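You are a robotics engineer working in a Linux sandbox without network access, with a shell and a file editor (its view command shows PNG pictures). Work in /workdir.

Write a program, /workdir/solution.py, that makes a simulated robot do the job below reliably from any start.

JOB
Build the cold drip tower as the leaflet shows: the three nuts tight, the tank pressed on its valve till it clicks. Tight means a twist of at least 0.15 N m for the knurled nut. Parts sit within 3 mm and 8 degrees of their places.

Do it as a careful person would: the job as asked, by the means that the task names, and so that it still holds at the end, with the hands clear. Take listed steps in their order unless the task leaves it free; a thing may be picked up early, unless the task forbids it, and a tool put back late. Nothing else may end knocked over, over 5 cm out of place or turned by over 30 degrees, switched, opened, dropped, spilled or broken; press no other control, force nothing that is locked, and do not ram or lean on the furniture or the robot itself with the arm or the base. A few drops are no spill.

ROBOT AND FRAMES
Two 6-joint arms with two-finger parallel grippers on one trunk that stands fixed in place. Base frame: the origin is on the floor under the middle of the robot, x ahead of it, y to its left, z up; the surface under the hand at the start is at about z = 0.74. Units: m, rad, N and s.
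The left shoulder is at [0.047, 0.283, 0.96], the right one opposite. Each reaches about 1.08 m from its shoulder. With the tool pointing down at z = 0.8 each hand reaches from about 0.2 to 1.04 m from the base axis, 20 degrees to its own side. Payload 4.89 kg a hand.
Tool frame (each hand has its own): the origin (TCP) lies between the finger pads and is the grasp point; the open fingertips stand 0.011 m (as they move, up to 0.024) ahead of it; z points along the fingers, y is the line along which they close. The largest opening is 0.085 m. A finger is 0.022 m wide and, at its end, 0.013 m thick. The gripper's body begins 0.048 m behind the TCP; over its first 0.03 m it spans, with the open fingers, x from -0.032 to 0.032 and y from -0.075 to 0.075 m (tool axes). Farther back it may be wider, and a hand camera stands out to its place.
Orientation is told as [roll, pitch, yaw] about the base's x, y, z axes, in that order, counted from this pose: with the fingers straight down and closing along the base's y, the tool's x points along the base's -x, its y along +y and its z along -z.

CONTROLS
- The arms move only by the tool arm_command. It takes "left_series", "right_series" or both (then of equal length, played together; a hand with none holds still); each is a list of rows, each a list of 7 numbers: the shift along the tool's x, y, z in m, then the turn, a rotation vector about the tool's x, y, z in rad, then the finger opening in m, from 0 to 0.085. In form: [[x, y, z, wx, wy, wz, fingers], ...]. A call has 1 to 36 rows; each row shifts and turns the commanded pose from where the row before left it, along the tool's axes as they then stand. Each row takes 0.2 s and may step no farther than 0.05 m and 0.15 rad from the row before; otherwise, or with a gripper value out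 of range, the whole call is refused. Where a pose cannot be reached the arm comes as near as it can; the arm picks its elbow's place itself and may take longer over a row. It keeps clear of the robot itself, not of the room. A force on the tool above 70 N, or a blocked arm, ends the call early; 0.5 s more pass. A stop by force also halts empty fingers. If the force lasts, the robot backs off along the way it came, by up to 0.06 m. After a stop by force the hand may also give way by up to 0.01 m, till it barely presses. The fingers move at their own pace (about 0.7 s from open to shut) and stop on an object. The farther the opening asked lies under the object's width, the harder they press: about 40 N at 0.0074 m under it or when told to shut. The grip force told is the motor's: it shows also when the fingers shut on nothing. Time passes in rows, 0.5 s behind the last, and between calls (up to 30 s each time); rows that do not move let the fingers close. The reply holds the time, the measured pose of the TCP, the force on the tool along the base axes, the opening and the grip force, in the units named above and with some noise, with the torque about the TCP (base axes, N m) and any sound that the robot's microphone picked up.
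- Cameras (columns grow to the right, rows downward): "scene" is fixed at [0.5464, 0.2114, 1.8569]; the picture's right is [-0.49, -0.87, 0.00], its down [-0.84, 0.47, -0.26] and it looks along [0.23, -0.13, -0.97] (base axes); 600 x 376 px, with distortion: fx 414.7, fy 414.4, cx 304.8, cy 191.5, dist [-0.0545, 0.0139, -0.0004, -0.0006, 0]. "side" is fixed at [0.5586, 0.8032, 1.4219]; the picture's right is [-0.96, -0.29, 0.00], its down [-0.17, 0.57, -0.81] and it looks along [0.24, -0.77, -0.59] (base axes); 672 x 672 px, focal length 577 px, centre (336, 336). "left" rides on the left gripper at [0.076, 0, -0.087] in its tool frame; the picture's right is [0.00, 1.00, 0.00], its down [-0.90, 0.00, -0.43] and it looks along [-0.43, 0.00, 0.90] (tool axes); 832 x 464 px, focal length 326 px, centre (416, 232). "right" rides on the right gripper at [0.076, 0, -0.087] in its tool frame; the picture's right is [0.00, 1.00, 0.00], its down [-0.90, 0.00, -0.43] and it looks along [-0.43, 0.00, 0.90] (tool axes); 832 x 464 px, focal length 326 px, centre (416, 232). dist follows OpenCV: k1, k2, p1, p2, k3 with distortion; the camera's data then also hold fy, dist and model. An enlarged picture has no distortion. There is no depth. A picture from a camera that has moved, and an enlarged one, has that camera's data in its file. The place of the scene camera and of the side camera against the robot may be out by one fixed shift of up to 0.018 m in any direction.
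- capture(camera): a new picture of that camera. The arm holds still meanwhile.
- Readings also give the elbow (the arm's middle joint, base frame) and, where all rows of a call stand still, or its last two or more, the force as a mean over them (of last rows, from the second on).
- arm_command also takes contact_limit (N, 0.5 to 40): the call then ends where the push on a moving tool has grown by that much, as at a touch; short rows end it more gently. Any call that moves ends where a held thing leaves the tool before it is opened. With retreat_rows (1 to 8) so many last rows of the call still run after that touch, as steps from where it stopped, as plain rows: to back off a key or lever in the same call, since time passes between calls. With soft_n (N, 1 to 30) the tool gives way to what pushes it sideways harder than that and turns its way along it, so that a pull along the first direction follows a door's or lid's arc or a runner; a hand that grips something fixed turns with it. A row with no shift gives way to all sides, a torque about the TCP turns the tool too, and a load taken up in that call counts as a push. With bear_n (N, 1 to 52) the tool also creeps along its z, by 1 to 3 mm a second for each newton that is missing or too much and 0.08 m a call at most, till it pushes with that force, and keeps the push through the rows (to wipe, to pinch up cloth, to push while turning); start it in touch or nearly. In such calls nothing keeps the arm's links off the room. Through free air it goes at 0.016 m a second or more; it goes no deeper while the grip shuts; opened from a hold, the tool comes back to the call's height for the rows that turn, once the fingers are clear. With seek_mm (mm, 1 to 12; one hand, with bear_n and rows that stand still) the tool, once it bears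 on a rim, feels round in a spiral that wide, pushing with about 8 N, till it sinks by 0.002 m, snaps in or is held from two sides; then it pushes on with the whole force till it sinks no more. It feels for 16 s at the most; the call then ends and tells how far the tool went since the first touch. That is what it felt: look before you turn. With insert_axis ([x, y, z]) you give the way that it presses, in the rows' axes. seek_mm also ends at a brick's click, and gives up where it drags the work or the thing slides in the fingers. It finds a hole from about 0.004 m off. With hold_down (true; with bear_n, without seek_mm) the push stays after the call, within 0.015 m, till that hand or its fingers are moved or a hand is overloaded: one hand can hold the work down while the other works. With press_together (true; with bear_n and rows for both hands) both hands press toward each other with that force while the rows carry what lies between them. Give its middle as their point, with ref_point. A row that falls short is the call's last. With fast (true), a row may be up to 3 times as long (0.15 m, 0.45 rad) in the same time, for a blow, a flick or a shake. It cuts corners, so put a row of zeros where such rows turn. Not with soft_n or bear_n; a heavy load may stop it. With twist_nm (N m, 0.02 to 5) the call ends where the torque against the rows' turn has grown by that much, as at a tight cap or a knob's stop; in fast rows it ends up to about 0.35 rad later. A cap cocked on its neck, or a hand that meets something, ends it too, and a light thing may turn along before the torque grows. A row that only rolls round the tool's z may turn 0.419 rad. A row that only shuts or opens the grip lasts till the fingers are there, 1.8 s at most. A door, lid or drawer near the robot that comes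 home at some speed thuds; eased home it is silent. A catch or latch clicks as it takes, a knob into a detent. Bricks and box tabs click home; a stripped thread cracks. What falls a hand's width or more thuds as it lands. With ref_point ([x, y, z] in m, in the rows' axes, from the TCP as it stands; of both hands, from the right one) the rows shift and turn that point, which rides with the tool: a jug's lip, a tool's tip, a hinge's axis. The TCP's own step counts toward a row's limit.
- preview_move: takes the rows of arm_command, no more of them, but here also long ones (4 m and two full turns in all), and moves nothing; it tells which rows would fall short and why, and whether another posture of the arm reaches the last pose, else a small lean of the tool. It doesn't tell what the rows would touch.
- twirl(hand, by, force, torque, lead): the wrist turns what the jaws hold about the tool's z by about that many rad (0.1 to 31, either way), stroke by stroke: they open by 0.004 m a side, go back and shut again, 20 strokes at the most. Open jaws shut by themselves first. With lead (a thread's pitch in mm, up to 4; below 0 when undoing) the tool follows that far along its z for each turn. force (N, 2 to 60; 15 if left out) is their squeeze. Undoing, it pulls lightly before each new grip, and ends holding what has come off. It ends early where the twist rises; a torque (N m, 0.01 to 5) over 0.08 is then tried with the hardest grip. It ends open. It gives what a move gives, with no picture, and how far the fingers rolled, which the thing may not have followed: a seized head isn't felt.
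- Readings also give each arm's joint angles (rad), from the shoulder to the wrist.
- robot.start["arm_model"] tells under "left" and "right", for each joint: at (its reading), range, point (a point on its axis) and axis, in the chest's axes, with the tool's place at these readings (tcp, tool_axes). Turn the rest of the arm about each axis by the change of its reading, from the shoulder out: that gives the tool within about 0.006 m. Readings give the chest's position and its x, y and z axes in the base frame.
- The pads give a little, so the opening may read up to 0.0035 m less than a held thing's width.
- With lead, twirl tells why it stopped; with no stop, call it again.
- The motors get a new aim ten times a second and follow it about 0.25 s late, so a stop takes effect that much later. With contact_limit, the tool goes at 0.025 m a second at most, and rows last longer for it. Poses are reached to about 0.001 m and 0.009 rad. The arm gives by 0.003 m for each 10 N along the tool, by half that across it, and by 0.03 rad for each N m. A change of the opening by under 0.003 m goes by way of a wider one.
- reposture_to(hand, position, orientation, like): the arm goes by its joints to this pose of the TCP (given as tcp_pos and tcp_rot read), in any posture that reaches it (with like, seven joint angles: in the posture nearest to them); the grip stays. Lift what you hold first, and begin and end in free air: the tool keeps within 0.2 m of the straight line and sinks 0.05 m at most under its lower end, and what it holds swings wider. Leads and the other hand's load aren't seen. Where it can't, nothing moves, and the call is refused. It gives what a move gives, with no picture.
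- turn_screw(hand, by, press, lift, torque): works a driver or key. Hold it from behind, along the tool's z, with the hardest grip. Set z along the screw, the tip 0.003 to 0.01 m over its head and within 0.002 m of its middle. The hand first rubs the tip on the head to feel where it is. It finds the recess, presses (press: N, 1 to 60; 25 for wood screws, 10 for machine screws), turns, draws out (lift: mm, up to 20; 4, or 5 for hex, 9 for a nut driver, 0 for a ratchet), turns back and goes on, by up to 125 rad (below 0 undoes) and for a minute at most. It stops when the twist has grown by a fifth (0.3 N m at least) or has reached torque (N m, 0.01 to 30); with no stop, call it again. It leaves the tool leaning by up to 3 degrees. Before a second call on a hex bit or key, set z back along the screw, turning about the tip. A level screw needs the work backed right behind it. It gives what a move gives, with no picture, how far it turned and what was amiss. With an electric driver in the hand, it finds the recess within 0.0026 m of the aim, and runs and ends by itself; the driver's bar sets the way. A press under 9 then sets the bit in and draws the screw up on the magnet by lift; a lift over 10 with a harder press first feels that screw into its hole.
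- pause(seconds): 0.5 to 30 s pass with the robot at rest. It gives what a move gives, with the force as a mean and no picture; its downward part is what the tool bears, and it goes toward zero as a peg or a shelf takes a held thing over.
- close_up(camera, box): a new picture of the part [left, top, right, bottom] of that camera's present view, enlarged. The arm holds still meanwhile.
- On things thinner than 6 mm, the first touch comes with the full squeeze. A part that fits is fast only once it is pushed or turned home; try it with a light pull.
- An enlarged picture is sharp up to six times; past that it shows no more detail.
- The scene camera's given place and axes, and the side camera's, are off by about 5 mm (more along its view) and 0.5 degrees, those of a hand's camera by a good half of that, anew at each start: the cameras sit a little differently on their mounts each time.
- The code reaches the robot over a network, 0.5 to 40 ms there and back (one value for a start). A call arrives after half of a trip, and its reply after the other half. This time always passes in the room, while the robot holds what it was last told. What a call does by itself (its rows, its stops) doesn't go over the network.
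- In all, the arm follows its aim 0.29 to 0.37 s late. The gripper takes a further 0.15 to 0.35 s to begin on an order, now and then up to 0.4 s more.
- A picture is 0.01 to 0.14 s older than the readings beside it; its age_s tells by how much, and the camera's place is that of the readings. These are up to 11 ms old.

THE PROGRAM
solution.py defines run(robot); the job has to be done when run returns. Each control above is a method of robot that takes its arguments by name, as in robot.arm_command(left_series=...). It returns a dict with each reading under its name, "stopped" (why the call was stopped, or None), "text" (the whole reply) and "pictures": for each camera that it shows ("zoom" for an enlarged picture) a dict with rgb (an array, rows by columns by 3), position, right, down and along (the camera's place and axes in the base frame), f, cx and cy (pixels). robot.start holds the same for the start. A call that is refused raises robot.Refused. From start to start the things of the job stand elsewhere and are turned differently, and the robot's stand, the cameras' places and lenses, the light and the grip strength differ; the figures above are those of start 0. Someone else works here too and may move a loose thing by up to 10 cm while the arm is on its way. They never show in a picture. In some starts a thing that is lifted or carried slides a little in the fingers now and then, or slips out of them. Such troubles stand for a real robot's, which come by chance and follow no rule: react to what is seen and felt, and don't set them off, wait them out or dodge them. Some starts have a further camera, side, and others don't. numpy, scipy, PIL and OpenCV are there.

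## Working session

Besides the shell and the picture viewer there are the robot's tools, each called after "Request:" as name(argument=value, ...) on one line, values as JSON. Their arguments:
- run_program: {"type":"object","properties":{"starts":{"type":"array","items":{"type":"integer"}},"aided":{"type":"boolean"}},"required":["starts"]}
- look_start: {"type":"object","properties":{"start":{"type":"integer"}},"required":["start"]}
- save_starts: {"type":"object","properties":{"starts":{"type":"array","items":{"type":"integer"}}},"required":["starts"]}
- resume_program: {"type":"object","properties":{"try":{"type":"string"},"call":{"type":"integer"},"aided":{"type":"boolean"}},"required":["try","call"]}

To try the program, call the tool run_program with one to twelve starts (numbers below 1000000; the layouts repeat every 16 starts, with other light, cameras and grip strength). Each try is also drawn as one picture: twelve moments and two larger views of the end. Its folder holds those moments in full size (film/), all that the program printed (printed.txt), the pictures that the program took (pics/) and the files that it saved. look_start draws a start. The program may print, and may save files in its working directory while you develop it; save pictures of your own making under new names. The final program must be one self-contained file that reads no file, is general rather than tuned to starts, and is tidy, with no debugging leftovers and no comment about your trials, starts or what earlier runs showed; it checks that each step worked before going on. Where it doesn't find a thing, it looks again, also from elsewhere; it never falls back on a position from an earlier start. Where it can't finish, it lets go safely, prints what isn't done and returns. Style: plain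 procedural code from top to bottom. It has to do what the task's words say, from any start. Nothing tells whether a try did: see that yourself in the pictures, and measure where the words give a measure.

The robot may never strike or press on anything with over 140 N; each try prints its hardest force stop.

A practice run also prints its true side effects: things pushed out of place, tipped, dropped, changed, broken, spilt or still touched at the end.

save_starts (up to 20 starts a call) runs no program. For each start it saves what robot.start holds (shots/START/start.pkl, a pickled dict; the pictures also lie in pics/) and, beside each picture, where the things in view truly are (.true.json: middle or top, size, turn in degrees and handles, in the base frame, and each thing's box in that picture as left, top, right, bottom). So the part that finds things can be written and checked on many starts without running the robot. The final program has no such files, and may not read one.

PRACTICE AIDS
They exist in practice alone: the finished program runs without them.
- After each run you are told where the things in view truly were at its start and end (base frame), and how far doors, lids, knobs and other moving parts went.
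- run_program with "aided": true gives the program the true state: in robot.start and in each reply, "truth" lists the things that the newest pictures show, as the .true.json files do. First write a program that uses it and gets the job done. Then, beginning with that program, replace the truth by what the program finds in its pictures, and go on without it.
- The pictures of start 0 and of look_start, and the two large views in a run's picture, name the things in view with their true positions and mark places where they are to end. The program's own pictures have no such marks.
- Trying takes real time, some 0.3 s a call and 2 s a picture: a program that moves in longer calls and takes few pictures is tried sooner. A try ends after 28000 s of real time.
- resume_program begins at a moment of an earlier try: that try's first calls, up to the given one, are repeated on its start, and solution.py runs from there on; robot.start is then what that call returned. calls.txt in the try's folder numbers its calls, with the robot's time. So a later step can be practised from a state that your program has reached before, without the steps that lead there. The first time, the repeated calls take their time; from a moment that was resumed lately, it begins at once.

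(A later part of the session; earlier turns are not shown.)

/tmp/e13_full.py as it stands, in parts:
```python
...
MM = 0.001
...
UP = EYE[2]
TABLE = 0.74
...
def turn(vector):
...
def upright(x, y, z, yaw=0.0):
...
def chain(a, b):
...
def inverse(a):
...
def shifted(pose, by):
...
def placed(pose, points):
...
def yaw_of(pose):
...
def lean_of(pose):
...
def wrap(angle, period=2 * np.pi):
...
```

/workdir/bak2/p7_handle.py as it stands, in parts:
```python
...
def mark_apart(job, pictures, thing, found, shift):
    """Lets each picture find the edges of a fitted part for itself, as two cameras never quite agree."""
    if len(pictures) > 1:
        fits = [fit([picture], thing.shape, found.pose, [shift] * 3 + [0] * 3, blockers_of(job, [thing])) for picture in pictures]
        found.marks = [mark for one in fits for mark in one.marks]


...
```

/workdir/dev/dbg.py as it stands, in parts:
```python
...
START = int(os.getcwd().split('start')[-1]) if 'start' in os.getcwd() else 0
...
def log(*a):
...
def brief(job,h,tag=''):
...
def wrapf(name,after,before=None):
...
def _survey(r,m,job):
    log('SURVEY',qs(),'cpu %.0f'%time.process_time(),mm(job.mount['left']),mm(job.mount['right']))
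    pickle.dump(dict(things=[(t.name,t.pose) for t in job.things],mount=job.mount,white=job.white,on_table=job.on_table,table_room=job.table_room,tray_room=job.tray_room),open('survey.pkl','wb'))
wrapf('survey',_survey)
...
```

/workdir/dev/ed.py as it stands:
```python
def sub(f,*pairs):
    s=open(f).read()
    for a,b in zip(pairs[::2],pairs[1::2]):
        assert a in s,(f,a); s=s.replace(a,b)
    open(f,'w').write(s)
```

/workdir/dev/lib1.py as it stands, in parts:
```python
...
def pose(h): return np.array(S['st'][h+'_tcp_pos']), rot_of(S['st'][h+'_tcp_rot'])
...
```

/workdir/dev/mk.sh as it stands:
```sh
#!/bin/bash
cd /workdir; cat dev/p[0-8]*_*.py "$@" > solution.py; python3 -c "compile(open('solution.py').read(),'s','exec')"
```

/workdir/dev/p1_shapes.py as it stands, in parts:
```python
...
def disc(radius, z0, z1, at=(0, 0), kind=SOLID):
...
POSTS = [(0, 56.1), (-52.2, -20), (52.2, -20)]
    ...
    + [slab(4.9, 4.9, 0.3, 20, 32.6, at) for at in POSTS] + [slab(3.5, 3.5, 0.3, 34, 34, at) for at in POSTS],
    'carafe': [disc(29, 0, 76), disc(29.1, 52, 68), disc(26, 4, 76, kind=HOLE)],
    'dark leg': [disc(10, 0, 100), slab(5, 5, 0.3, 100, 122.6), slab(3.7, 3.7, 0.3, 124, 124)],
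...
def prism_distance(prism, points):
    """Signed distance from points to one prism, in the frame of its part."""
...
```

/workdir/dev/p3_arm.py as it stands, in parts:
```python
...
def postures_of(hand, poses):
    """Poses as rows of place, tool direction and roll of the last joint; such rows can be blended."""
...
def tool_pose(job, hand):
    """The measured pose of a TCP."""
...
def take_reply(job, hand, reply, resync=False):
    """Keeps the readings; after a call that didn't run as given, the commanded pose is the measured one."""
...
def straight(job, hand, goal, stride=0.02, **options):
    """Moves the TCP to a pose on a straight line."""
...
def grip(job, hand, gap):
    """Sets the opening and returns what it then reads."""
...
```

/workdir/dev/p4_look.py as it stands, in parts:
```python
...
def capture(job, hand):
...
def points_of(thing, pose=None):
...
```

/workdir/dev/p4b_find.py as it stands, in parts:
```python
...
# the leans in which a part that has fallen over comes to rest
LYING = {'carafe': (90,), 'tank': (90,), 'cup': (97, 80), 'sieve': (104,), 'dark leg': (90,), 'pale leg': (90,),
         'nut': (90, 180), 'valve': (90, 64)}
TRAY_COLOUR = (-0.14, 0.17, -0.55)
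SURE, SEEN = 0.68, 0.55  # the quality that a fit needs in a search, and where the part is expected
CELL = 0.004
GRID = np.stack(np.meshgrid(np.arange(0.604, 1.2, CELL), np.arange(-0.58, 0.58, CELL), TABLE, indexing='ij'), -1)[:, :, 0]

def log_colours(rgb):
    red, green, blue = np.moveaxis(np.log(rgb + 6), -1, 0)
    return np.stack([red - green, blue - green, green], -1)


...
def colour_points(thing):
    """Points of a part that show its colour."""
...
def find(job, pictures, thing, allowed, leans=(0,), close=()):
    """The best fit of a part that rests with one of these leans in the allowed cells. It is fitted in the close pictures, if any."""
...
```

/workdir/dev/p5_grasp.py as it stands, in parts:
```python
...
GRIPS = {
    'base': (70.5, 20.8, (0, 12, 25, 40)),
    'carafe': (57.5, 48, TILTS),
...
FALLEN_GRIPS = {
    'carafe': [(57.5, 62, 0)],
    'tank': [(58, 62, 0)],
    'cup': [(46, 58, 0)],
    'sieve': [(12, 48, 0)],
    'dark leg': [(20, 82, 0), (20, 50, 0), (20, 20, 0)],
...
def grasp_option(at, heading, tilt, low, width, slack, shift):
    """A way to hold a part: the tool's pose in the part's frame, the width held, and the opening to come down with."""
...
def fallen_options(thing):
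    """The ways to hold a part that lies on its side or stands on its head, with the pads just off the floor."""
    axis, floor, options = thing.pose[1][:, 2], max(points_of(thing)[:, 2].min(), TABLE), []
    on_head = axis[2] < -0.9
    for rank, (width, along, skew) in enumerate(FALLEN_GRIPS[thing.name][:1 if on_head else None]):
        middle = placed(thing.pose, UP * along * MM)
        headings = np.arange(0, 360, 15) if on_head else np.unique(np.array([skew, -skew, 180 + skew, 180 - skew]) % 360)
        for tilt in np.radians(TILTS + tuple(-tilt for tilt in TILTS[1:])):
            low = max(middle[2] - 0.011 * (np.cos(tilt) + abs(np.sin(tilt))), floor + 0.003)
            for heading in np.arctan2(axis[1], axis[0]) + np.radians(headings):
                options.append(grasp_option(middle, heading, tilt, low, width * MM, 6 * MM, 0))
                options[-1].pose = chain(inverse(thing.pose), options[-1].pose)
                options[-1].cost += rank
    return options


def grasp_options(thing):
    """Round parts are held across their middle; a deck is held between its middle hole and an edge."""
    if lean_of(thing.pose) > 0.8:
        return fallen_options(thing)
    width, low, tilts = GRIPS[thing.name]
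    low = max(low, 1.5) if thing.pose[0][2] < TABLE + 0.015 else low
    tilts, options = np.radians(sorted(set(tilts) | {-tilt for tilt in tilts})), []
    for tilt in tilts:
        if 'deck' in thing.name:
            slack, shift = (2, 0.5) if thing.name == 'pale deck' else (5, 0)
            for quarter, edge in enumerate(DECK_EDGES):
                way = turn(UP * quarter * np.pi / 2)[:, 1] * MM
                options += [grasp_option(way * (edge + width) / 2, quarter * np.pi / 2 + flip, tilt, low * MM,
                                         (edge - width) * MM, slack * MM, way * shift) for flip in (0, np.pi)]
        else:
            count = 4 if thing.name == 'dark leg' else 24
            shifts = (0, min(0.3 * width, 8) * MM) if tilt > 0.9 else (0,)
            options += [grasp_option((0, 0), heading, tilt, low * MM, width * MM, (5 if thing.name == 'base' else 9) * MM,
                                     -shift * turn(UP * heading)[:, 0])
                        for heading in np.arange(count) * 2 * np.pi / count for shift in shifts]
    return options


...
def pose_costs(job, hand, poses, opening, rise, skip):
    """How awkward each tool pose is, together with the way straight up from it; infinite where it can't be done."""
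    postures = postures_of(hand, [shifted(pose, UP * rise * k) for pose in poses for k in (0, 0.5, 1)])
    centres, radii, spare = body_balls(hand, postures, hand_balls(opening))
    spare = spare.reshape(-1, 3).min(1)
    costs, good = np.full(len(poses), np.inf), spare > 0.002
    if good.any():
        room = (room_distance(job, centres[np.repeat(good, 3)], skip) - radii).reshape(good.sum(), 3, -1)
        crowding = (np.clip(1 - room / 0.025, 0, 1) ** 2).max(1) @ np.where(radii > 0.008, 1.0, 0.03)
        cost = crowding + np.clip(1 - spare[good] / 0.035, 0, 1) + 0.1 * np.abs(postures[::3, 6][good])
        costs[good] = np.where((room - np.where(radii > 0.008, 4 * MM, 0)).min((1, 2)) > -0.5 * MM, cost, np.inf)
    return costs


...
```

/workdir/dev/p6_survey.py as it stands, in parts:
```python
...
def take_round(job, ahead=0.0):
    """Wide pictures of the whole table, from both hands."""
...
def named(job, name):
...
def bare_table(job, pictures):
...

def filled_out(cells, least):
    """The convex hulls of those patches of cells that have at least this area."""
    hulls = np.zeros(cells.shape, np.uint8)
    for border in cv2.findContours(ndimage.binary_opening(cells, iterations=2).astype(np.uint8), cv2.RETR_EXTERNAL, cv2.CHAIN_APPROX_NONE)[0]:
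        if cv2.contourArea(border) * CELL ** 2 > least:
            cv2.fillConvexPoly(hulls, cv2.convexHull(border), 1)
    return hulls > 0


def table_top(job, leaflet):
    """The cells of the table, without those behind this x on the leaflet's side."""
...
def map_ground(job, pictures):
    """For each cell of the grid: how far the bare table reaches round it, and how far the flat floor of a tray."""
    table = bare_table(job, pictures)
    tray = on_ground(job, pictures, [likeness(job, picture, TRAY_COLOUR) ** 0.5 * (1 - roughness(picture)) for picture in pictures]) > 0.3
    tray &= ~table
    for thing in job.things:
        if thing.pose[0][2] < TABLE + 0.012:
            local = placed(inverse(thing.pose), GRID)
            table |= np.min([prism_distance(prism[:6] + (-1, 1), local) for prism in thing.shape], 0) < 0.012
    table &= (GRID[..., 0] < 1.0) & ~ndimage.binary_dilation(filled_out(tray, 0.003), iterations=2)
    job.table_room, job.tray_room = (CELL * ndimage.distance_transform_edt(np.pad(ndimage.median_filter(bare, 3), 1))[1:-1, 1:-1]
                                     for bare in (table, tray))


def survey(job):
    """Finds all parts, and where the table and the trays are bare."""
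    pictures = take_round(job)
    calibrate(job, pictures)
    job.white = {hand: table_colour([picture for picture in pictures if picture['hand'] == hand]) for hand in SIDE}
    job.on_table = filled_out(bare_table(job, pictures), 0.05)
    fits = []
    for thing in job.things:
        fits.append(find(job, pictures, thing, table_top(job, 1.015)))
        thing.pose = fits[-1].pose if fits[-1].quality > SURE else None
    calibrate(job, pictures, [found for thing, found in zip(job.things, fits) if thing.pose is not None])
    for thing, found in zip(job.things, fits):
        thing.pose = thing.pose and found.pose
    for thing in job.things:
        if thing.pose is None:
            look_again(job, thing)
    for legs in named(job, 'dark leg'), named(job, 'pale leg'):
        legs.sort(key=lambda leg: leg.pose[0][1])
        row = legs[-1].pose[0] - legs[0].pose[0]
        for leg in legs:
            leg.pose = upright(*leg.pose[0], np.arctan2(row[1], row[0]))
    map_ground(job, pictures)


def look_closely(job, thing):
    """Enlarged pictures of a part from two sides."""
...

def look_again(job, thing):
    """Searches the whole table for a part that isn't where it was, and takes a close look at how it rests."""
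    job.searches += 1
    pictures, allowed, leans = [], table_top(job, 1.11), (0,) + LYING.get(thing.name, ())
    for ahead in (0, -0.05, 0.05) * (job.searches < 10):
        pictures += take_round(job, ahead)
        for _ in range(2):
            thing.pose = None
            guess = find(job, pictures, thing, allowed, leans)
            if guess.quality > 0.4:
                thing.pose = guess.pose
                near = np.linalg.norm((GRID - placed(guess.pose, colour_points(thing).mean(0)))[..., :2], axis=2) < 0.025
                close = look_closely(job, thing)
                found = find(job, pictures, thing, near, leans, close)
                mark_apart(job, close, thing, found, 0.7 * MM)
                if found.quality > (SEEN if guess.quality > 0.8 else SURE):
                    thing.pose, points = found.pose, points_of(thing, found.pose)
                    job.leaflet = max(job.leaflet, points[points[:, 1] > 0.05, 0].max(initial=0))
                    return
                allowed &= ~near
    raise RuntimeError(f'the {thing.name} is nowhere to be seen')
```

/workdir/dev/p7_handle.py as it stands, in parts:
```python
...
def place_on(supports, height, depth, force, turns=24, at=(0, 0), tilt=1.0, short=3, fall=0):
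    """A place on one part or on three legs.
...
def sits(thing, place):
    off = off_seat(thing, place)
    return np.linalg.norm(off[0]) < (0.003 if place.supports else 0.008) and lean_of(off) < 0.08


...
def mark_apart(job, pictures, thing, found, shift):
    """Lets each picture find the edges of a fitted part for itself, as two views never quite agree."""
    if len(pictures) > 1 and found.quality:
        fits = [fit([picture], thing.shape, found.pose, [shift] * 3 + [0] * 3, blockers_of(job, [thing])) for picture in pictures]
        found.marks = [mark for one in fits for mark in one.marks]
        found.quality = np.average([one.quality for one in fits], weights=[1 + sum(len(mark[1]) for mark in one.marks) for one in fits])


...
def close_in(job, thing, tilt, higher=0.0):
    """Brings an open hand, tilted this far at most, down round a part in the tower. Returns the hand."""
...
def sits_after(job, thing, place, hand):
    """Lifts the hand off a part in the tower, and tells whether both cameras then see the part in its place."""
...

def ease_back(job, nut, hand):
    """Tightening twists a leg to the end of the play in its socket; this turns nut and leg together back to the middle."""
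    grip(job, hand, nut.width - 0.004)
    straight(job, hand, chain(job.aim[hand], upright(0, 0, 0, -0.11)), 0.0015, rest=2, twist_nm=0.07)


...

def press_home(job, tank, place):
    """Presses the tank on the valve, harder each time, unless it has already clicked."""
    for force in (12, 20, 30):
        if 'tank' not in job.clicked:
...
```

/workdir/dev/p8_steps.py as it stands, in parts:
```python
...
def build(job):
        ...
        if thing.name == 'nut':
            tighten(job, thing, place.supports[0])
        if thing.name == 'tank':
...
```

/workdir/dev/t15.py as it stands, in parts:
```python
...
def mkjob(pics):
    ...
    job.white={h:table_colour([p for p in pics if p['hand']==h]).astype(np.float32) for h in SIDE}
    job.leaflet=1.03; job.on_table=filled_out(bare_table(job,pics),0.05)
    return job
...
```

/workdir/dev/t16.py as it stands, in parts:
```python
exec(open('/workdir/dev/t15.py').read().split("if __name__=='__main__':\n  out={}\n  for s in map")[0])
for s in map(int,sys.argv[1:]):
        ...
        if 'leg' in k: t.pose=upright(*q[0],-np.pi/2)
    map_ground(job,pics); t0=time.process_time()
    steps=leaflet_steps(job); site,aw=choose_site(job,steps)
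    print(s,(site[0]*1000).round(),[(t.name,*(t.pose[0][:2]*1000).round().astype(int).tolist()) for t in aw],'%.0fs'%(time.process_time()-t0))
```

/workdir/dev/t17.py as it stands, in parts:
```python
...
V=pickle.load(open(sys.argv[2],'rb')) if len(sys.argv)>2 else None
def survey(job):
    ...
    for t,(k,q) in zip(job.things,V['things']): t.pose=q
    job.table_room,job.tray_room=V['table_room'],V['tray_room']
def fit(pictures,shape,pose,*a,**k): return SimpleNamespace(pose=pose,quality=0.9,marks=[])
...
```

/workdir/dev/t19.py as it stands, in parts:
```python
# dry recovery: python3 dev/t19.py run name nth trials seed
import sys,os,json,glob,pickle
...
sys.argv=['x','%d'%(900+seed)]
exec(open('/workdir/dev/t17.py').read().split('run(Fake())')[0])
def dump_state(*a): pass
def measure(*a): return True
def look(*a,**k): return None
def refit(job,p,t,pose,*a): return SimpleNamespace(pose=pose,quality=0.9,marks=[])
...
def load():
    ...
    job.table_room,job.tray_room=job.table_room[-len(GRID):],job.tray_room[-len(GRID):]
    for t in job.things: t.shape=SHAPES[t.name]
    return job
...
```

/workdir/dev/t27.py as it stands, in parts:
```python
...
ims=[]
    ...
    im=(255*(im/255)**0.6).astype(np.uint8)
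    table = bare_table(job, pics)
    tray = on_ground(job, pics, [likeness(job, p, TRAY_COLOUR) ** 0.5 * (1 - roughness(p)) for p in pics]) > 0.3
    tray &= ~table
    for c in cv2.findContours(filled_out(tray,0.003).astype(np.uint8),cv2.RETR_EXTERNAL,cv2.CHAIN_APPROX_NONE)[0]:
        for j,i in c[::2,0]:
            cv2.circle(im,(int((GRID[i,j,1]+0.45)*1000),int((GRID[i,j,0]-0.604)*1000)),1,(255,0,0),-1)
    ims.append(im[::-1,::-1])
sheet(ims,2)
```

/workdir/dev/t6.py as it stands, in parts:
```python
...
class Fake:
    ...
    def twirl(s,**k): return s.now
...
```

View /workdir/pics/m1.png

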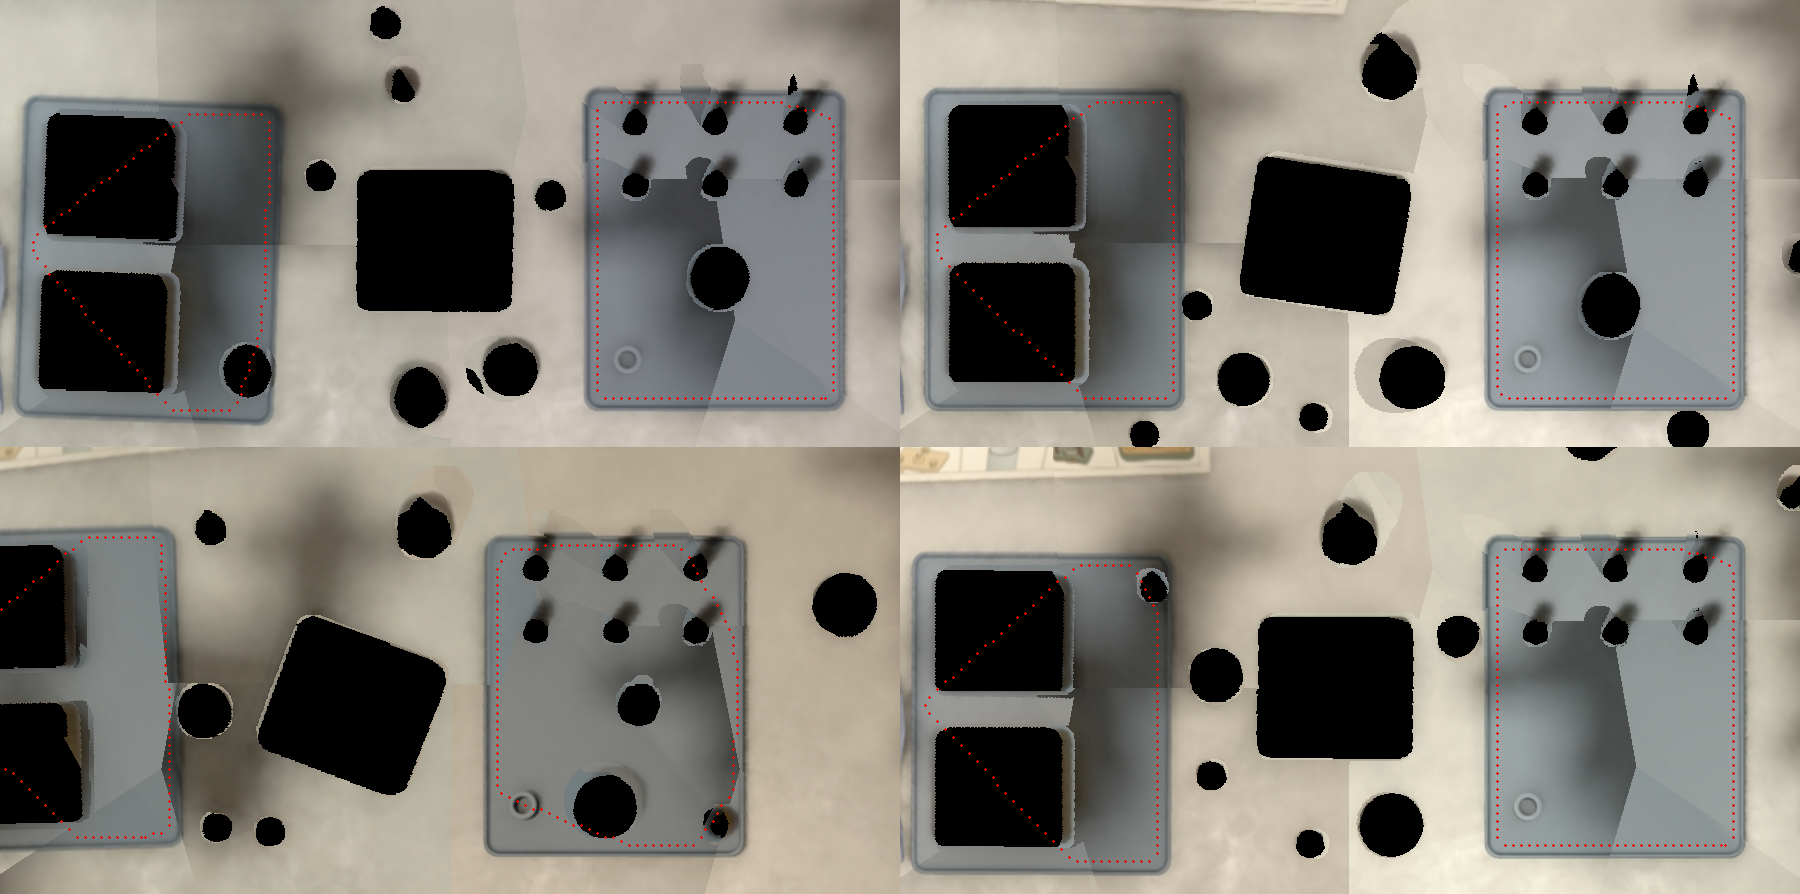

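```bash
cd /workdir; rm -rf bak3; mkdir bak3; cp dev/p*.py dev/x1.py dev/dbg.py bak3/; python3 - <<'E'
exec(open('dev/ed.py').read())
sub('dev/p1_shapes.py',"'carafe': [disc(29, 0, 76),","'carafe': [disc(29, 1.2, 76),")
sub('dev/p4b_find.py',"""LYING = {'carafe': (90,), 'tank': (90,), 'cup': (97, 80), 'sieve': (104,), 'dark leg': (90,), 'pale leg': (90,),
         'nut': (90, 180), 'valve': (90, 64)}""","""LYING = {'carafe': (90, 180), 'tank': (90, 180), 'cup': (97, 80, 180), 'sieve': (104,), 'dark leg': (90,), 'pale leg': (90,),
         'nut': (90, 57, 180), 'valve': (90, 64, 133, 180)}""",
"""def log_colours(rgb):""",'''def cells_near(point, radius):
    return np.linalg.norm((GRID - point)[..., :2], axis=2) < radius


def at_cells(values, points):
    """The values of a map over the grid under these points."""
    cells = np.clip(np.round((points[..., :2] - GRID[0, 0, :2]) / CELL).astype(int), 0, np.array(values.shape) - 1)
    return values[cells[..., 0], cells[..., 1]]


def log_colours(rgb):''')
sub('dev/p5_grasp.py',"'base': (70.5, 20.8,","'base': (70.5, 19.8,",
"""    for rank, (width, along, skew) in enumerate(FALLEN_GRIPS[thing.name][:1 if on_head else None]):
""","""    grips = [grip for grip in FALLEN_GRIPS[thing.name] if abs(axis[2]) < 0.3 or not grip[2]]
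    for rank, (width, along, skew) in enumerate(grips):
""",
"""            options += [grasp_option((0, 0), heading, tilt, low * MM, width * MM, (5 if thing.name == 'base' else 9) * MM,
                                     -shift * turn(UP * heading)[:, 0])
                        for heading in np.arange(count) * 2 * np.pi / count for shift in shifts]
    return options
""","""            slack = 5 if thing.name in ('base', 'nut') else 9
            options += [grasp_option((0, 0), heading, tilt, low * MM, width * MM, slack * MM, -shift * turn(UP * heading)[:, 0])
                        for heading in np.arange(count) * 2 * np.pi / count for shift in shifts]
    if thing.name == 'base':  # it is heavy, and swings unless the fingers close nearly in line with its centre of mass
        for option in options:
            option.cost += 4 * option.pose[1][0, 1] ** 2
    return options
""",
"""        cost = crowding + np.clip(1 - spare[good] / 0.035, 0, 1) + 0.1 * np.abs(postures[::3, 6][good])
""","""        lowest = centres[::3][good]
        on_rim = at_cells(job.rims, lowest) & (lowest[..., 2] - radii < TABLE + 0.011)
        cost = crowding + 0.6 * on_rim.sum(1) + np.clip(1 - spare[good] / 0.035, 0, 1) + 0.1 * np.abs(postures[::3, 6][good])
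""")
sub('dev/p6_survey.py','''def filled_out(cells, least):
    """The convex hulls of those patches of cells that have at least this area."""
''','''def rectangle(border):
    return cv2.boxPoints(cv2.minAreaRect(border)).round().astype(np.int32)


def filled_out(cells, least, hull):
    """The hulls of those patches of cells that have at least this area."""
''',"cv2.fillConvexPoly(hulls, cv2.convexHull(border), 1)","cv2.fillConvexPoly(hulls, hull(border), 1)",
'''"""For each cell of the grid: how far the bare table reaches round it, and how far the flat floor of a tray."""''',
'''"""For each cell of the grid: how far the bare table reaches round it, how far the flat floor of a tray, and whether it is a rim."""''',
"""    table &= (GRID[..., 0] < 1.0) & ~ndimage.binary_dilation(filled_out(tray, 0.003), iterations=2)
""","""    floors = filled_out(tray, 0.003, rectangle)
    table &= (GRID[..., 0] < 1.0) & ~ndimage.binary_dilation(floors, iterations=2)
    job.rims = ndimage.binary_dilation(floors, iterations=4) & ~floors
""","filled_out(bare_table(job, pictures), 0.05)","filled_out(bare_table(job, pictures), 0.05, cv2.convexHull)")
s=open('dev/p6_survey.py').read()
s=s[:s.index('def look_again')]+'''def look_again(job, thing):
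    """Searches for a part that isn't where it was: standing near by, or else resting anywhere in any way."""
    job.searches += 1
    pictures, allowed, leans = [], table_top(job, 1.11), (0,) + LYING.get(thing.name, ())
    searches = [(cells_near(thing.pose[0], 0.13), (0,))] if thing.pose else []
    for ahead in (0, -0.05, 0.05) * (job.searches < 12):
        pictures += take_round(job, ahead)
        for cells, guesses in searches + [(True, leans)] * 2:
            thing.pose = None
            guess = find(job, pictures, thing, allowed & cells, guesses)
            if guess.quality > 0.4:
                thing.pose, near = guess.pose, cells_near(placed(guess.pose, colour_points(thing).mean(0)), 0.025)
                close = look_closely(job, thing)
                found = find(job, pictures, thing, near, leans, close)
                if found.quality and close:
                    found.quality = np.mean([refit(job, [picture], thing, found.pose, 0.7 * MM, 0.015, 0.01).quality for picture in close])
                if found.quality > (SEEN if guess.quality > 0.8 else SURE):
                    thing.pose, points = found.pose, points_of(thing, found.pose)
                    job.leaflet = max(job.leaflet, points[points[:, 1] > 0.05, 0].max(initial=0))
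                    return
                allowed &= ~near
    raise RuntimeError(f'the {thing.name} is nowhere to be seen')


'''
open('dev/p6_survey.py','w').write(s)
sub('dev/p7_handle.py',"""        found.quality = np.average([one.quality for one in fits], weights=[1 + sum(len(mark[1]) for mark in one.marks) for one in fits])
""","",
"    if len(pictures) > 1 and found.quality:","    if len(pictures) > 1:",
"""    return np.linalg.norm(off[0]) < (0.003 if place.supports else 0.008) and lean_of(off) < 0.08""",
"""    return (np.abs(off[0]) < ([0.005, 0.005, 0.0035] if place.supports else 0.008)).all() and lean_of(off) < 0.08""")
s=open('dev/p7_handle.py').read()
a,b=s.index('def ease_back'),s.index('def press_home')
s=s[:a]+'''def twirl(job, hand):
    """Spins a nut down its thread for a while. Tells whether it has come tight."""
    take_reply(job, hand, job.robot.twirl(hand=hand, by=26, force=20, torque=0.22, lead=1.0), resync=True)
    return 'twist' in job.reply['text']


def tighten(job, nut, deck):
    """Screws a nut that sits on a leg's stud down on the deck till it is tight."""
    post = min(POSTS, key=lambda at: np.linalg.norm(placed(deck.pose, np.array([*at, 0]) * MM) - nut.pose[0]))
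    for _ in range(3):
        hand = close_in(job, nut, 0, 3.5 * MM)
        height = job.aim[hand][0][2]
        tight = twirl(job, hand) or twirl(job, hand) or twirl(job, hand)
        sunk = height - job.aim[hand][0][2]
        nut.pose = shifted(nut.pose, -UP * sunk * tight)
        if (sits_after(job, nut, place_on([deck], 10.5, 0, 0, at=post), hand) or sunk > 4.5 * MM) and tight:
            return
    raise RuntimeError('a nut does not come tight')


'''+s[b:]
open('dev/p7_handle.py','w').write(s)
sub('dev/p8_steps.py',"tighten(job, thing, place.supports[0])","tighten(job, thing, named(job, 'pale deck')[0])")
sub('dev/dbg.py',"tray_room=job.tray_room)","tray_room=job.tray_room,rims=job.rims)")
sub('dev/t17.py',"job.table_room,job.tray_room=V['table_room'],V['tray_room']","job.table_room,job.tray_room=V['table_room'],V['tray_room']; job.rims=V.get('rims',V['table_room']<-1)")
sub('dev/t19.py',"    for t in job.things: t.shape","    job.rims=getattr(job,'rims',job.table_room<-1)\n    for t in job.things: t.shape")
sub('dev/t15.py',"filled_out(bare_table(job,pics),0.05)","filled_out(bare_table(job,pics),0.05,cv2.convexHull)")
sub('dev/t27.py',"filled_out(tray,0.003)","filled_out(tray,0.003,rectangle)")
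E
cat > dev/x1.py <<'E'


def yaws(job):
    tr=job.robot.capture(camera='scene').get('truth',[])
    return ' '.join('%s%.0f:%.0f'%(t['name'][0]+t['name'].split()[-1][0],t['centre'][1]*1000,t['yaw']) for t in tr if any(k in t['name'] for k in ('leg','pale deck')) and abs(t['centre'][1]-LEGY[0])<0.02)
NUTS=[0]; LEGY=[0]
def pressed(job,nut,hand,push):
    def roll(angle,**k):
        y0=yaw_of(tool_pose(job,hand)); r=straight(job,hand,chain(job.aim[hand],upright(0,0,0,angle)),0.02,rest=1,**k); job.aim[hand]=tool_pose(job,hand) if k else job.aim[hand]
        if angle>-1 or k: brief(job,hand,'rolled %.1f'%np.degrees(wrap(yaw_of(tool_pose(job,hand))-y0))); log('   ',yaws(job))
        return r
    for stroke in range(4):
        r=postures_of(hand,[job.aim[hand]])[0,6]; log('  roll is %.2f'%r)
        grip(job,hand,nut.width+0.01); straight(job,hand,chain(job.aim[hand],upright(0,0,0,-1.2-r)))
        grip(job,hand,nut.width-0.011)
        if not stroke: roll(-0.11)
        straight(job,hand,job.aim[hand],rest=4,bear_n=push); job.aim[hand]=tool_pose(job,hand); brief(job,hand,'pressed')
        if roll(2.4,bear_n=push,twist_nm=0.06): break
    grip(job,hand,nut.width+0.01)
    return False
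def tighten(job,nut,deck):
    push=(5,8,12)[(NUTS[0]+START)%3]; NUTS[0]+=1; LEGY[0]=nut.pose[0][1]
    log('== TIGHTEN push',push,yaws(job))
    post = min(POSTS, key=lambda at: np.linalg.norm(placed(deck.pose, np.array([*at, 0]) * MM) - nut.pose[0]))
    for _ in range(3):
        hand = close_in(job, nut, 0, 3.5 * MM)
        height = job.aim[hand][0][2]
        tight = twirl(job, hand) or twirl(job, hand) or log('   ',yaws(job)) or pressed(job,nut,hand,push) or twirl(job, hand)
        sunk = height - job.aim[hand][0][2]
        nut.pose = shifted(nut.pose, -UP * min(sunk,6.5*MM) * tight)
        if (sits_after(job, nut, place_on([deck], 10.5, 0, 0, at=post), hand) or sunk > 4.5 * MM) and tight:
            log('  => tight',yaws(job)); return
    raise RuntimeError('a nut does not come tight')
wrapf('press_home',lambda r,m,job,t,p:log('  clicked',job.clicked))
E
dev/mk.sh dev/dbg.py; python3 dev/t27.py 028_start172 028_start174 028_start167 028_start169 028_start163 028_start171; time python3 dev/t17.py 7 /workdir/runs/027_start163/survey.pkl | tail -n 22
```

```text
 382 == MOVE pale deck [708.1 330.5 761.6] y-90.1 l0.7 to [772.0 68.0 955.0] y-90.0 l0.0
 388   hover True p90 p90 d [0.0 0.0 0.0] l0.0 
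 395   pick True left tilt 45 w62  gap 0.060200000000000004 0.0
 411   STATE 323 nut
 411 == MOVE nut [1019.7 11.8 740.3] y-0.2 l3.7 to [828.1 68.0 972.0] y90.0 l0.0
 418   hover True n90 n90 d [0.0 0.0 0.0] l0.0 
 426   pick True right tilt 38 w24  gap 0.022 0.0
 485 END cpu 37
The base is in place.
The carafe is in place.
The dark leg is in place.
The dark leg is in place.
The dark leg is in place.
The dark deck is in place.
The cup is in place.
The sieve is in place.
The plate is in place.
The pale leg is in place.
The pale leg is in place.
The pale leg is in place.
The pale deck is in place.
Stopped: a nut does not come tight. Not in place: tank, lid, valve, nut, nut, nut
real	0m37.286s
user	0m36.601s
sys	0m0.846s
```

View /workdir/pics/m1.png

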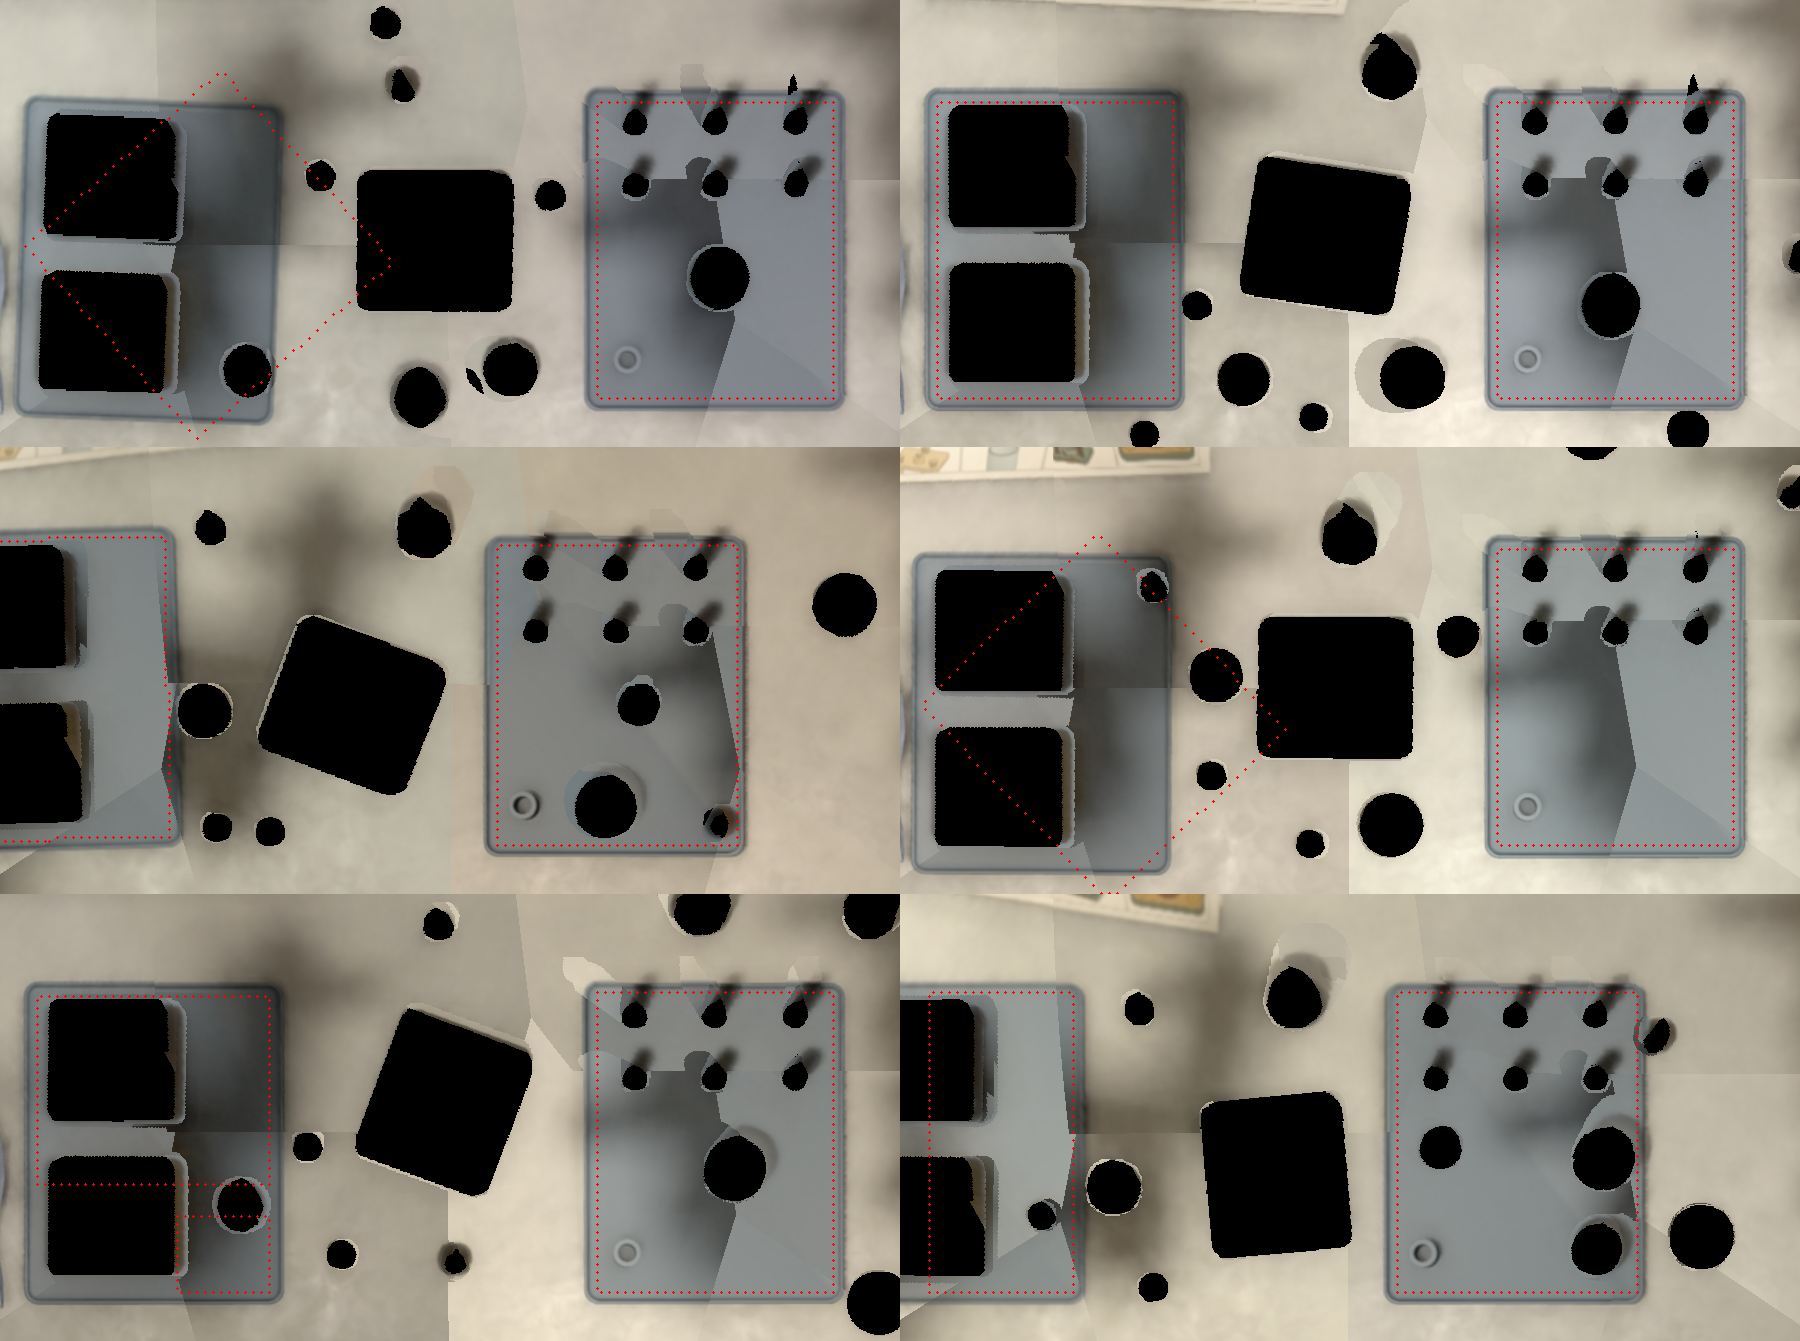

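```bash
cd /workdir; python3 - <<'E'
exec(open('dev/ed.py').read())
sub('dev/p6_survey.py',"""    for thing in job.things:
        if thing.pose[0][2] < TABLE + 0.012:
            local = placed(inverse(thing.pose), GRID)
            table |= np.min([prism_distance(prism[:6] + (-1, 1), local) for prism in thing.shape], 0) < 0.012
    floors = filled_out(tray, 0.003, rectangle)
""","""    floors = tray.copy()
    for thing in job.things:
        local, ground = placed(inverse(thing.pose), GRID), table if thing.pose[0][2] < TABLE + 0.012 else floors
        ground |= np.min([prism_distance(prism[:6] + (-1, 1), local) for prism in thing.shape], 0) < 0.012
    floors = filled_out(floors, 0.003, rectangle)
""")
s=open('dev/t27.py').read()
a,b=s.index("    table = bare"),s.index("    ims.append")
s=s[:a]+"""    map_ground(job,pics)
    for m,col in ((job.rims,(255,0,0)),(job.table_room>0.007,(0,160,0)),(job.tray_room>0.007,(0,0,255))):
        for i,j in np.argwhere(m):
            if col[0] or (i%3==0 and j%3==0): cv2.circle(im,(int((GRID[i,j,1]+0.45)*1000),int((GRID[i,j,0]-0.604)*1000)),1 if not col[0] else 0,col,-1)
"""+s[b:]
open('dev/t27.py','w').write(s)
E
python3 dev/t27.py 028_start172 028_start174 028_start167 028_start169 028_start163 028_start171
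```

```text
(no output)
```

View /workdir/pics/m1.png

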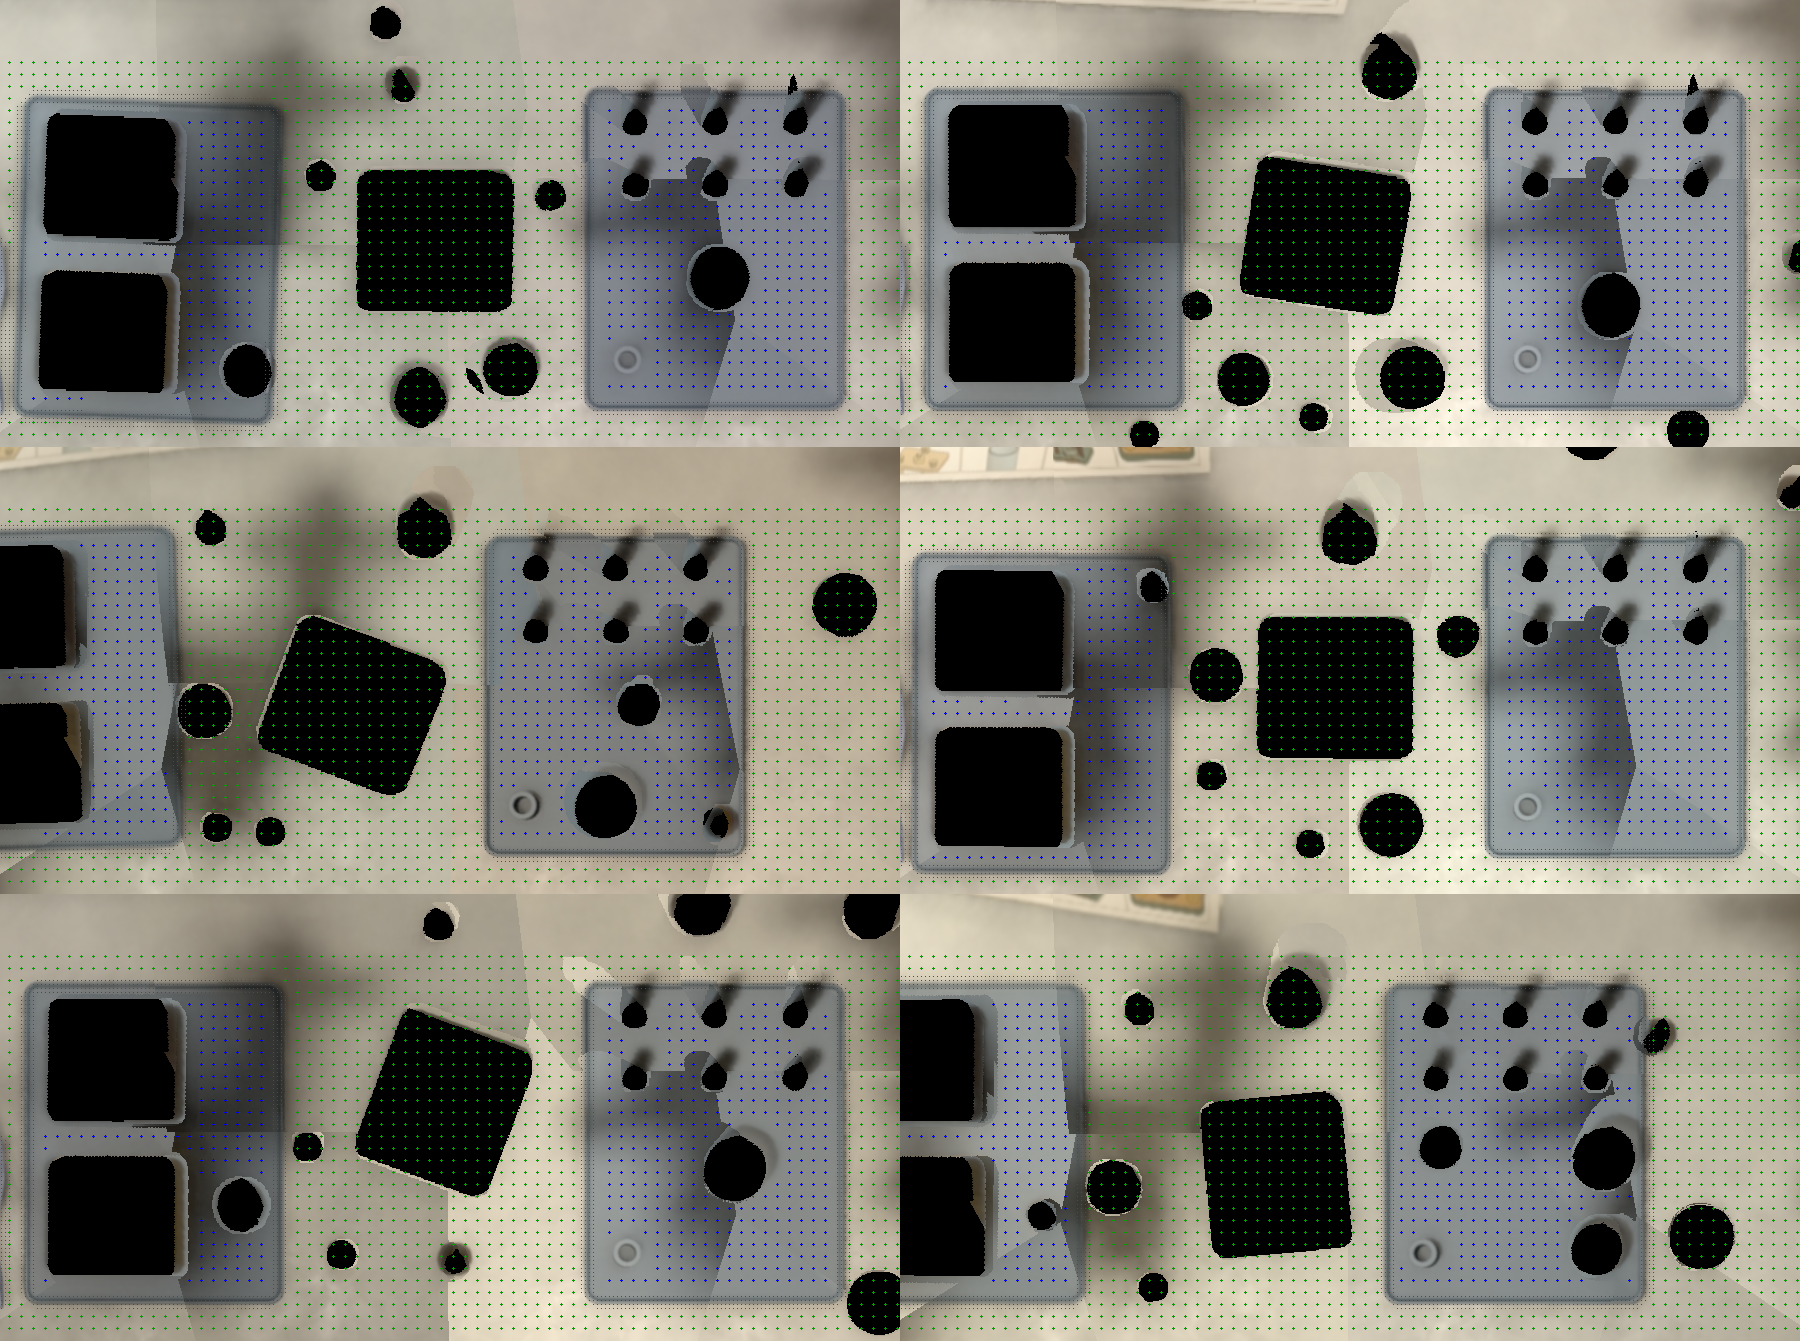

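```bash
cd /workdir; dev/mk.sh dev/dbg.py; (timeout 500 python3 dev/t19.py 028_start169 nut -1 10 1; timeout 200 python3 dev/t19.py 028_start169 cup -1 5 3) > /tmp/a.txt 2>&1 & (timeout 300 python3 dev/t19.py 028_start171 valve -1 8 2; timeout 250 python3 dev/t19.py 028_start171 carafe -1 6 4) > /tmp/b.txt 2>&1; wait; cat /tmp/a.txt /tmp/b.txt
```

```text
Traceback (most recent call last):
  File "/workdir/dev/t19.py", line 33, in <module>
    if move(job,thing,place): ok=True; break
       ~~~~^^^^^^^^^^^^^^^^^
  File "/workdir/dev/t19.py", line 13, in move
    r=_m(job,thing,place)
  File "<string>", line 1621, in g
  File "<string>", line 1621, in g
  File "<string>", line 1369, in move
  File "<string>", line 1621, in g
  File "<string>", line 1258, in hover_over
TypeError: 'NoneType' object is not subscriptable
Traceback (most recent call last):
  File "/workdir/dev/t19.py", line 34, in <module>
    if attempt==3 or not set_aside(job,thing): break
                         ~~~~~~~~~^^^^^^^^^^^
  File "<string>", line 1494, in set_aside
  File "<string>", line 1494, in <genexpr>
  File "<string>", line 1482, in put_down
  File "/workdir/dev/t19.py", line 13, in move
    r=_m(job,thing,place)
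  File "<string>", line 1621, in g
  File "<string>", line 1621, in g
  File "<string>", line 1369, in move
  File "<string>", line 1621, in g
  File "<string>", line 1258, in hover_over
TypeError: 'NoneType' object is not subscriptable
Traceback (most recent call last):
  File "/workdir/dev/t19.py", line 34, in <module>
    if attempt==3 or not set_aside(job,thing): break
                         ~~~~~~~~~^^^^^^^^^^^
  File "<string>", line 1494, in set_aside
  File "<string>", line 1494, in <genexpr>
  File "<string>", line 1482, in put_down
  File "/workdir/dev/t19.py", line 13, in move
    r=_m(job,thing,place)
  File "<string>", line 1621, in g
  File "<string>", line 1621, in g
  File "<string>", line 1369, in move
  File "<string>", line 1621, in g
  File "<string>", line 1258, in hover_over
TypeError: 'NoneType' object is not subscriptable
Traceback (most recent call last):
  File "/workdir/dev/t19.py", line 34, in <module>
    if attempt==3 or not set_aside(job,thing): break
                         ~~~~~~~~~^^^^^^^^^^^
  File "<string>", line 1494, in set_aside
  File "<string>", line 1494, in <genexpr>
  File "<string>", line 1482, in put_down
  File "/workdir/dev/t19.py", line 13, in move
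    r=_m(job,thing,place)
  File "<string>", line 1621, in g
  File "<string>", line 1621, in g
  File "<string>", line 1369, in move
  File "<string>", line 1621, in g
  File "<string>", line 1258, in hover_over
TypeError: 'NoneType' object is not subscriptable
```

```bash
cd /workdir; sed -i "s/^def look(\*a,\*\*k): return None/def look(job,hand,*a,**k): return dict(camera=chain(tool_pose(job,hand),CAMERA))/" dev/t19.py; (timeout 330 python3 dev/t19.py 028_start169 nut -1 10 1; timeout 200 python3 dev/t19.py 028_start169 cup -1 6 3) > /tmp/a.txt 2>&1 & (timeout 300 python3 dev/t19.py 028_start171 valve -1 8 2; timeout 250 python3 dev/t19.py 028_start171 carafe -1 6 4) > /tmp/b.txt 2>&1; wait; cat /tmp/a.txt /tmp/b.txt
```

```text
nut 57 342 [0.68 0.26] gap 0.140 site 0.28 P OK 1s
nut 57 112 [0.79 0.17] gap 0.109 site 0.19 P OK 2s
nut 90 198 [0.64 0.12] gap 0.073 site 0.16 P OK 1s
nut 57 194 [0.75 0.14] gap 0.070 site 0.16 P OK 2s
nut 90 163 [ 0.68 -0.15] gap 0.047 site 0.14 P OK 1s
nut 90  73 [0.73 0.11] gap 0.053 site 0.13 P OK 2s
nut 90 175 [0.99 0.27] gap 0.140 site 0.39 P OK 1s
nut 90 261 [ 0.83 -0.24] gap 0.063 site 0.25 P OK 1s
nut 180 349 [ 0.82 -0.36] gap 0.114 site 0.36 LP OK 4s
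nut 90 224 [0.92 0.01] gap 0.074 site 0.18 LP OK 8s
cup 180  85 [ 0.93 -0.01] gap 0.076 site 0.19 LP OK 5s
cup 97 264 [ 0.67 -0.16] gap 0.016 site 0.15 P OK 1s
cup 180 251 [ 0.74 -0.45] gap 0.004 site 0.43 LP OK 5s
cup 80 254 [ 0.77 -0.38] gap 0.031 site 0.37 LP OK 3s
cup 97 238 [ 0.97 -0.29] gap 0.046 site 0.37 LP OK 4s
cup 80 107 [0.9  0.09] gap 0.023 site 0.20 P OK 2s
valve 180 107 [ 0.93 -0.38] gap 0.140 site 0.48 LP OK 5s
valve 64 216 [ 0.9  -0.31] gap 0.131 site 0.40 P OK 1s
valve 180  99 [ 0.87 -0.03] gap 0.042 site 0.16 LP OK 6s
valve 64 141 [ 0.7  -0.19] gap 0.129 site 0.25 P OK 1s
valve 133 321 [ 0.92 -0.21] gap 0.140 site 0.32 LP OK 3s
valve 133  38 [0.7  0.21] gap 0.078 site 0.16 LP OK 4s
valve 64 186 [0.85 0.2 ] gap 0.048 site 0.18 LP OK 3s
valve 90 179 [ 0.89 -0.2 ] gap 0.140 site 0.29 P OK 1s
carafe 180 184 [ 0.99 -0.39] gap 0.077 site 0.51 LP OK 4s
carafe 180 314 [0.83 0.23] gap 0.021 site 0.20 LP OK 6s
carafe 180 133 [0.99 0.25] gap 0.025 site 0.32 LP OK 10s
carafe 180  64 [0.86 0.08] gap 0.008 site 0.12 LP OK 7s
carafe 90 240 [ 0.68 -0.08] gap 0.059 site 0.14 UP OK 5s
carafe 180 178 [0.82 0.27] gap 0.013 site 0.23 LP OK 7s
```

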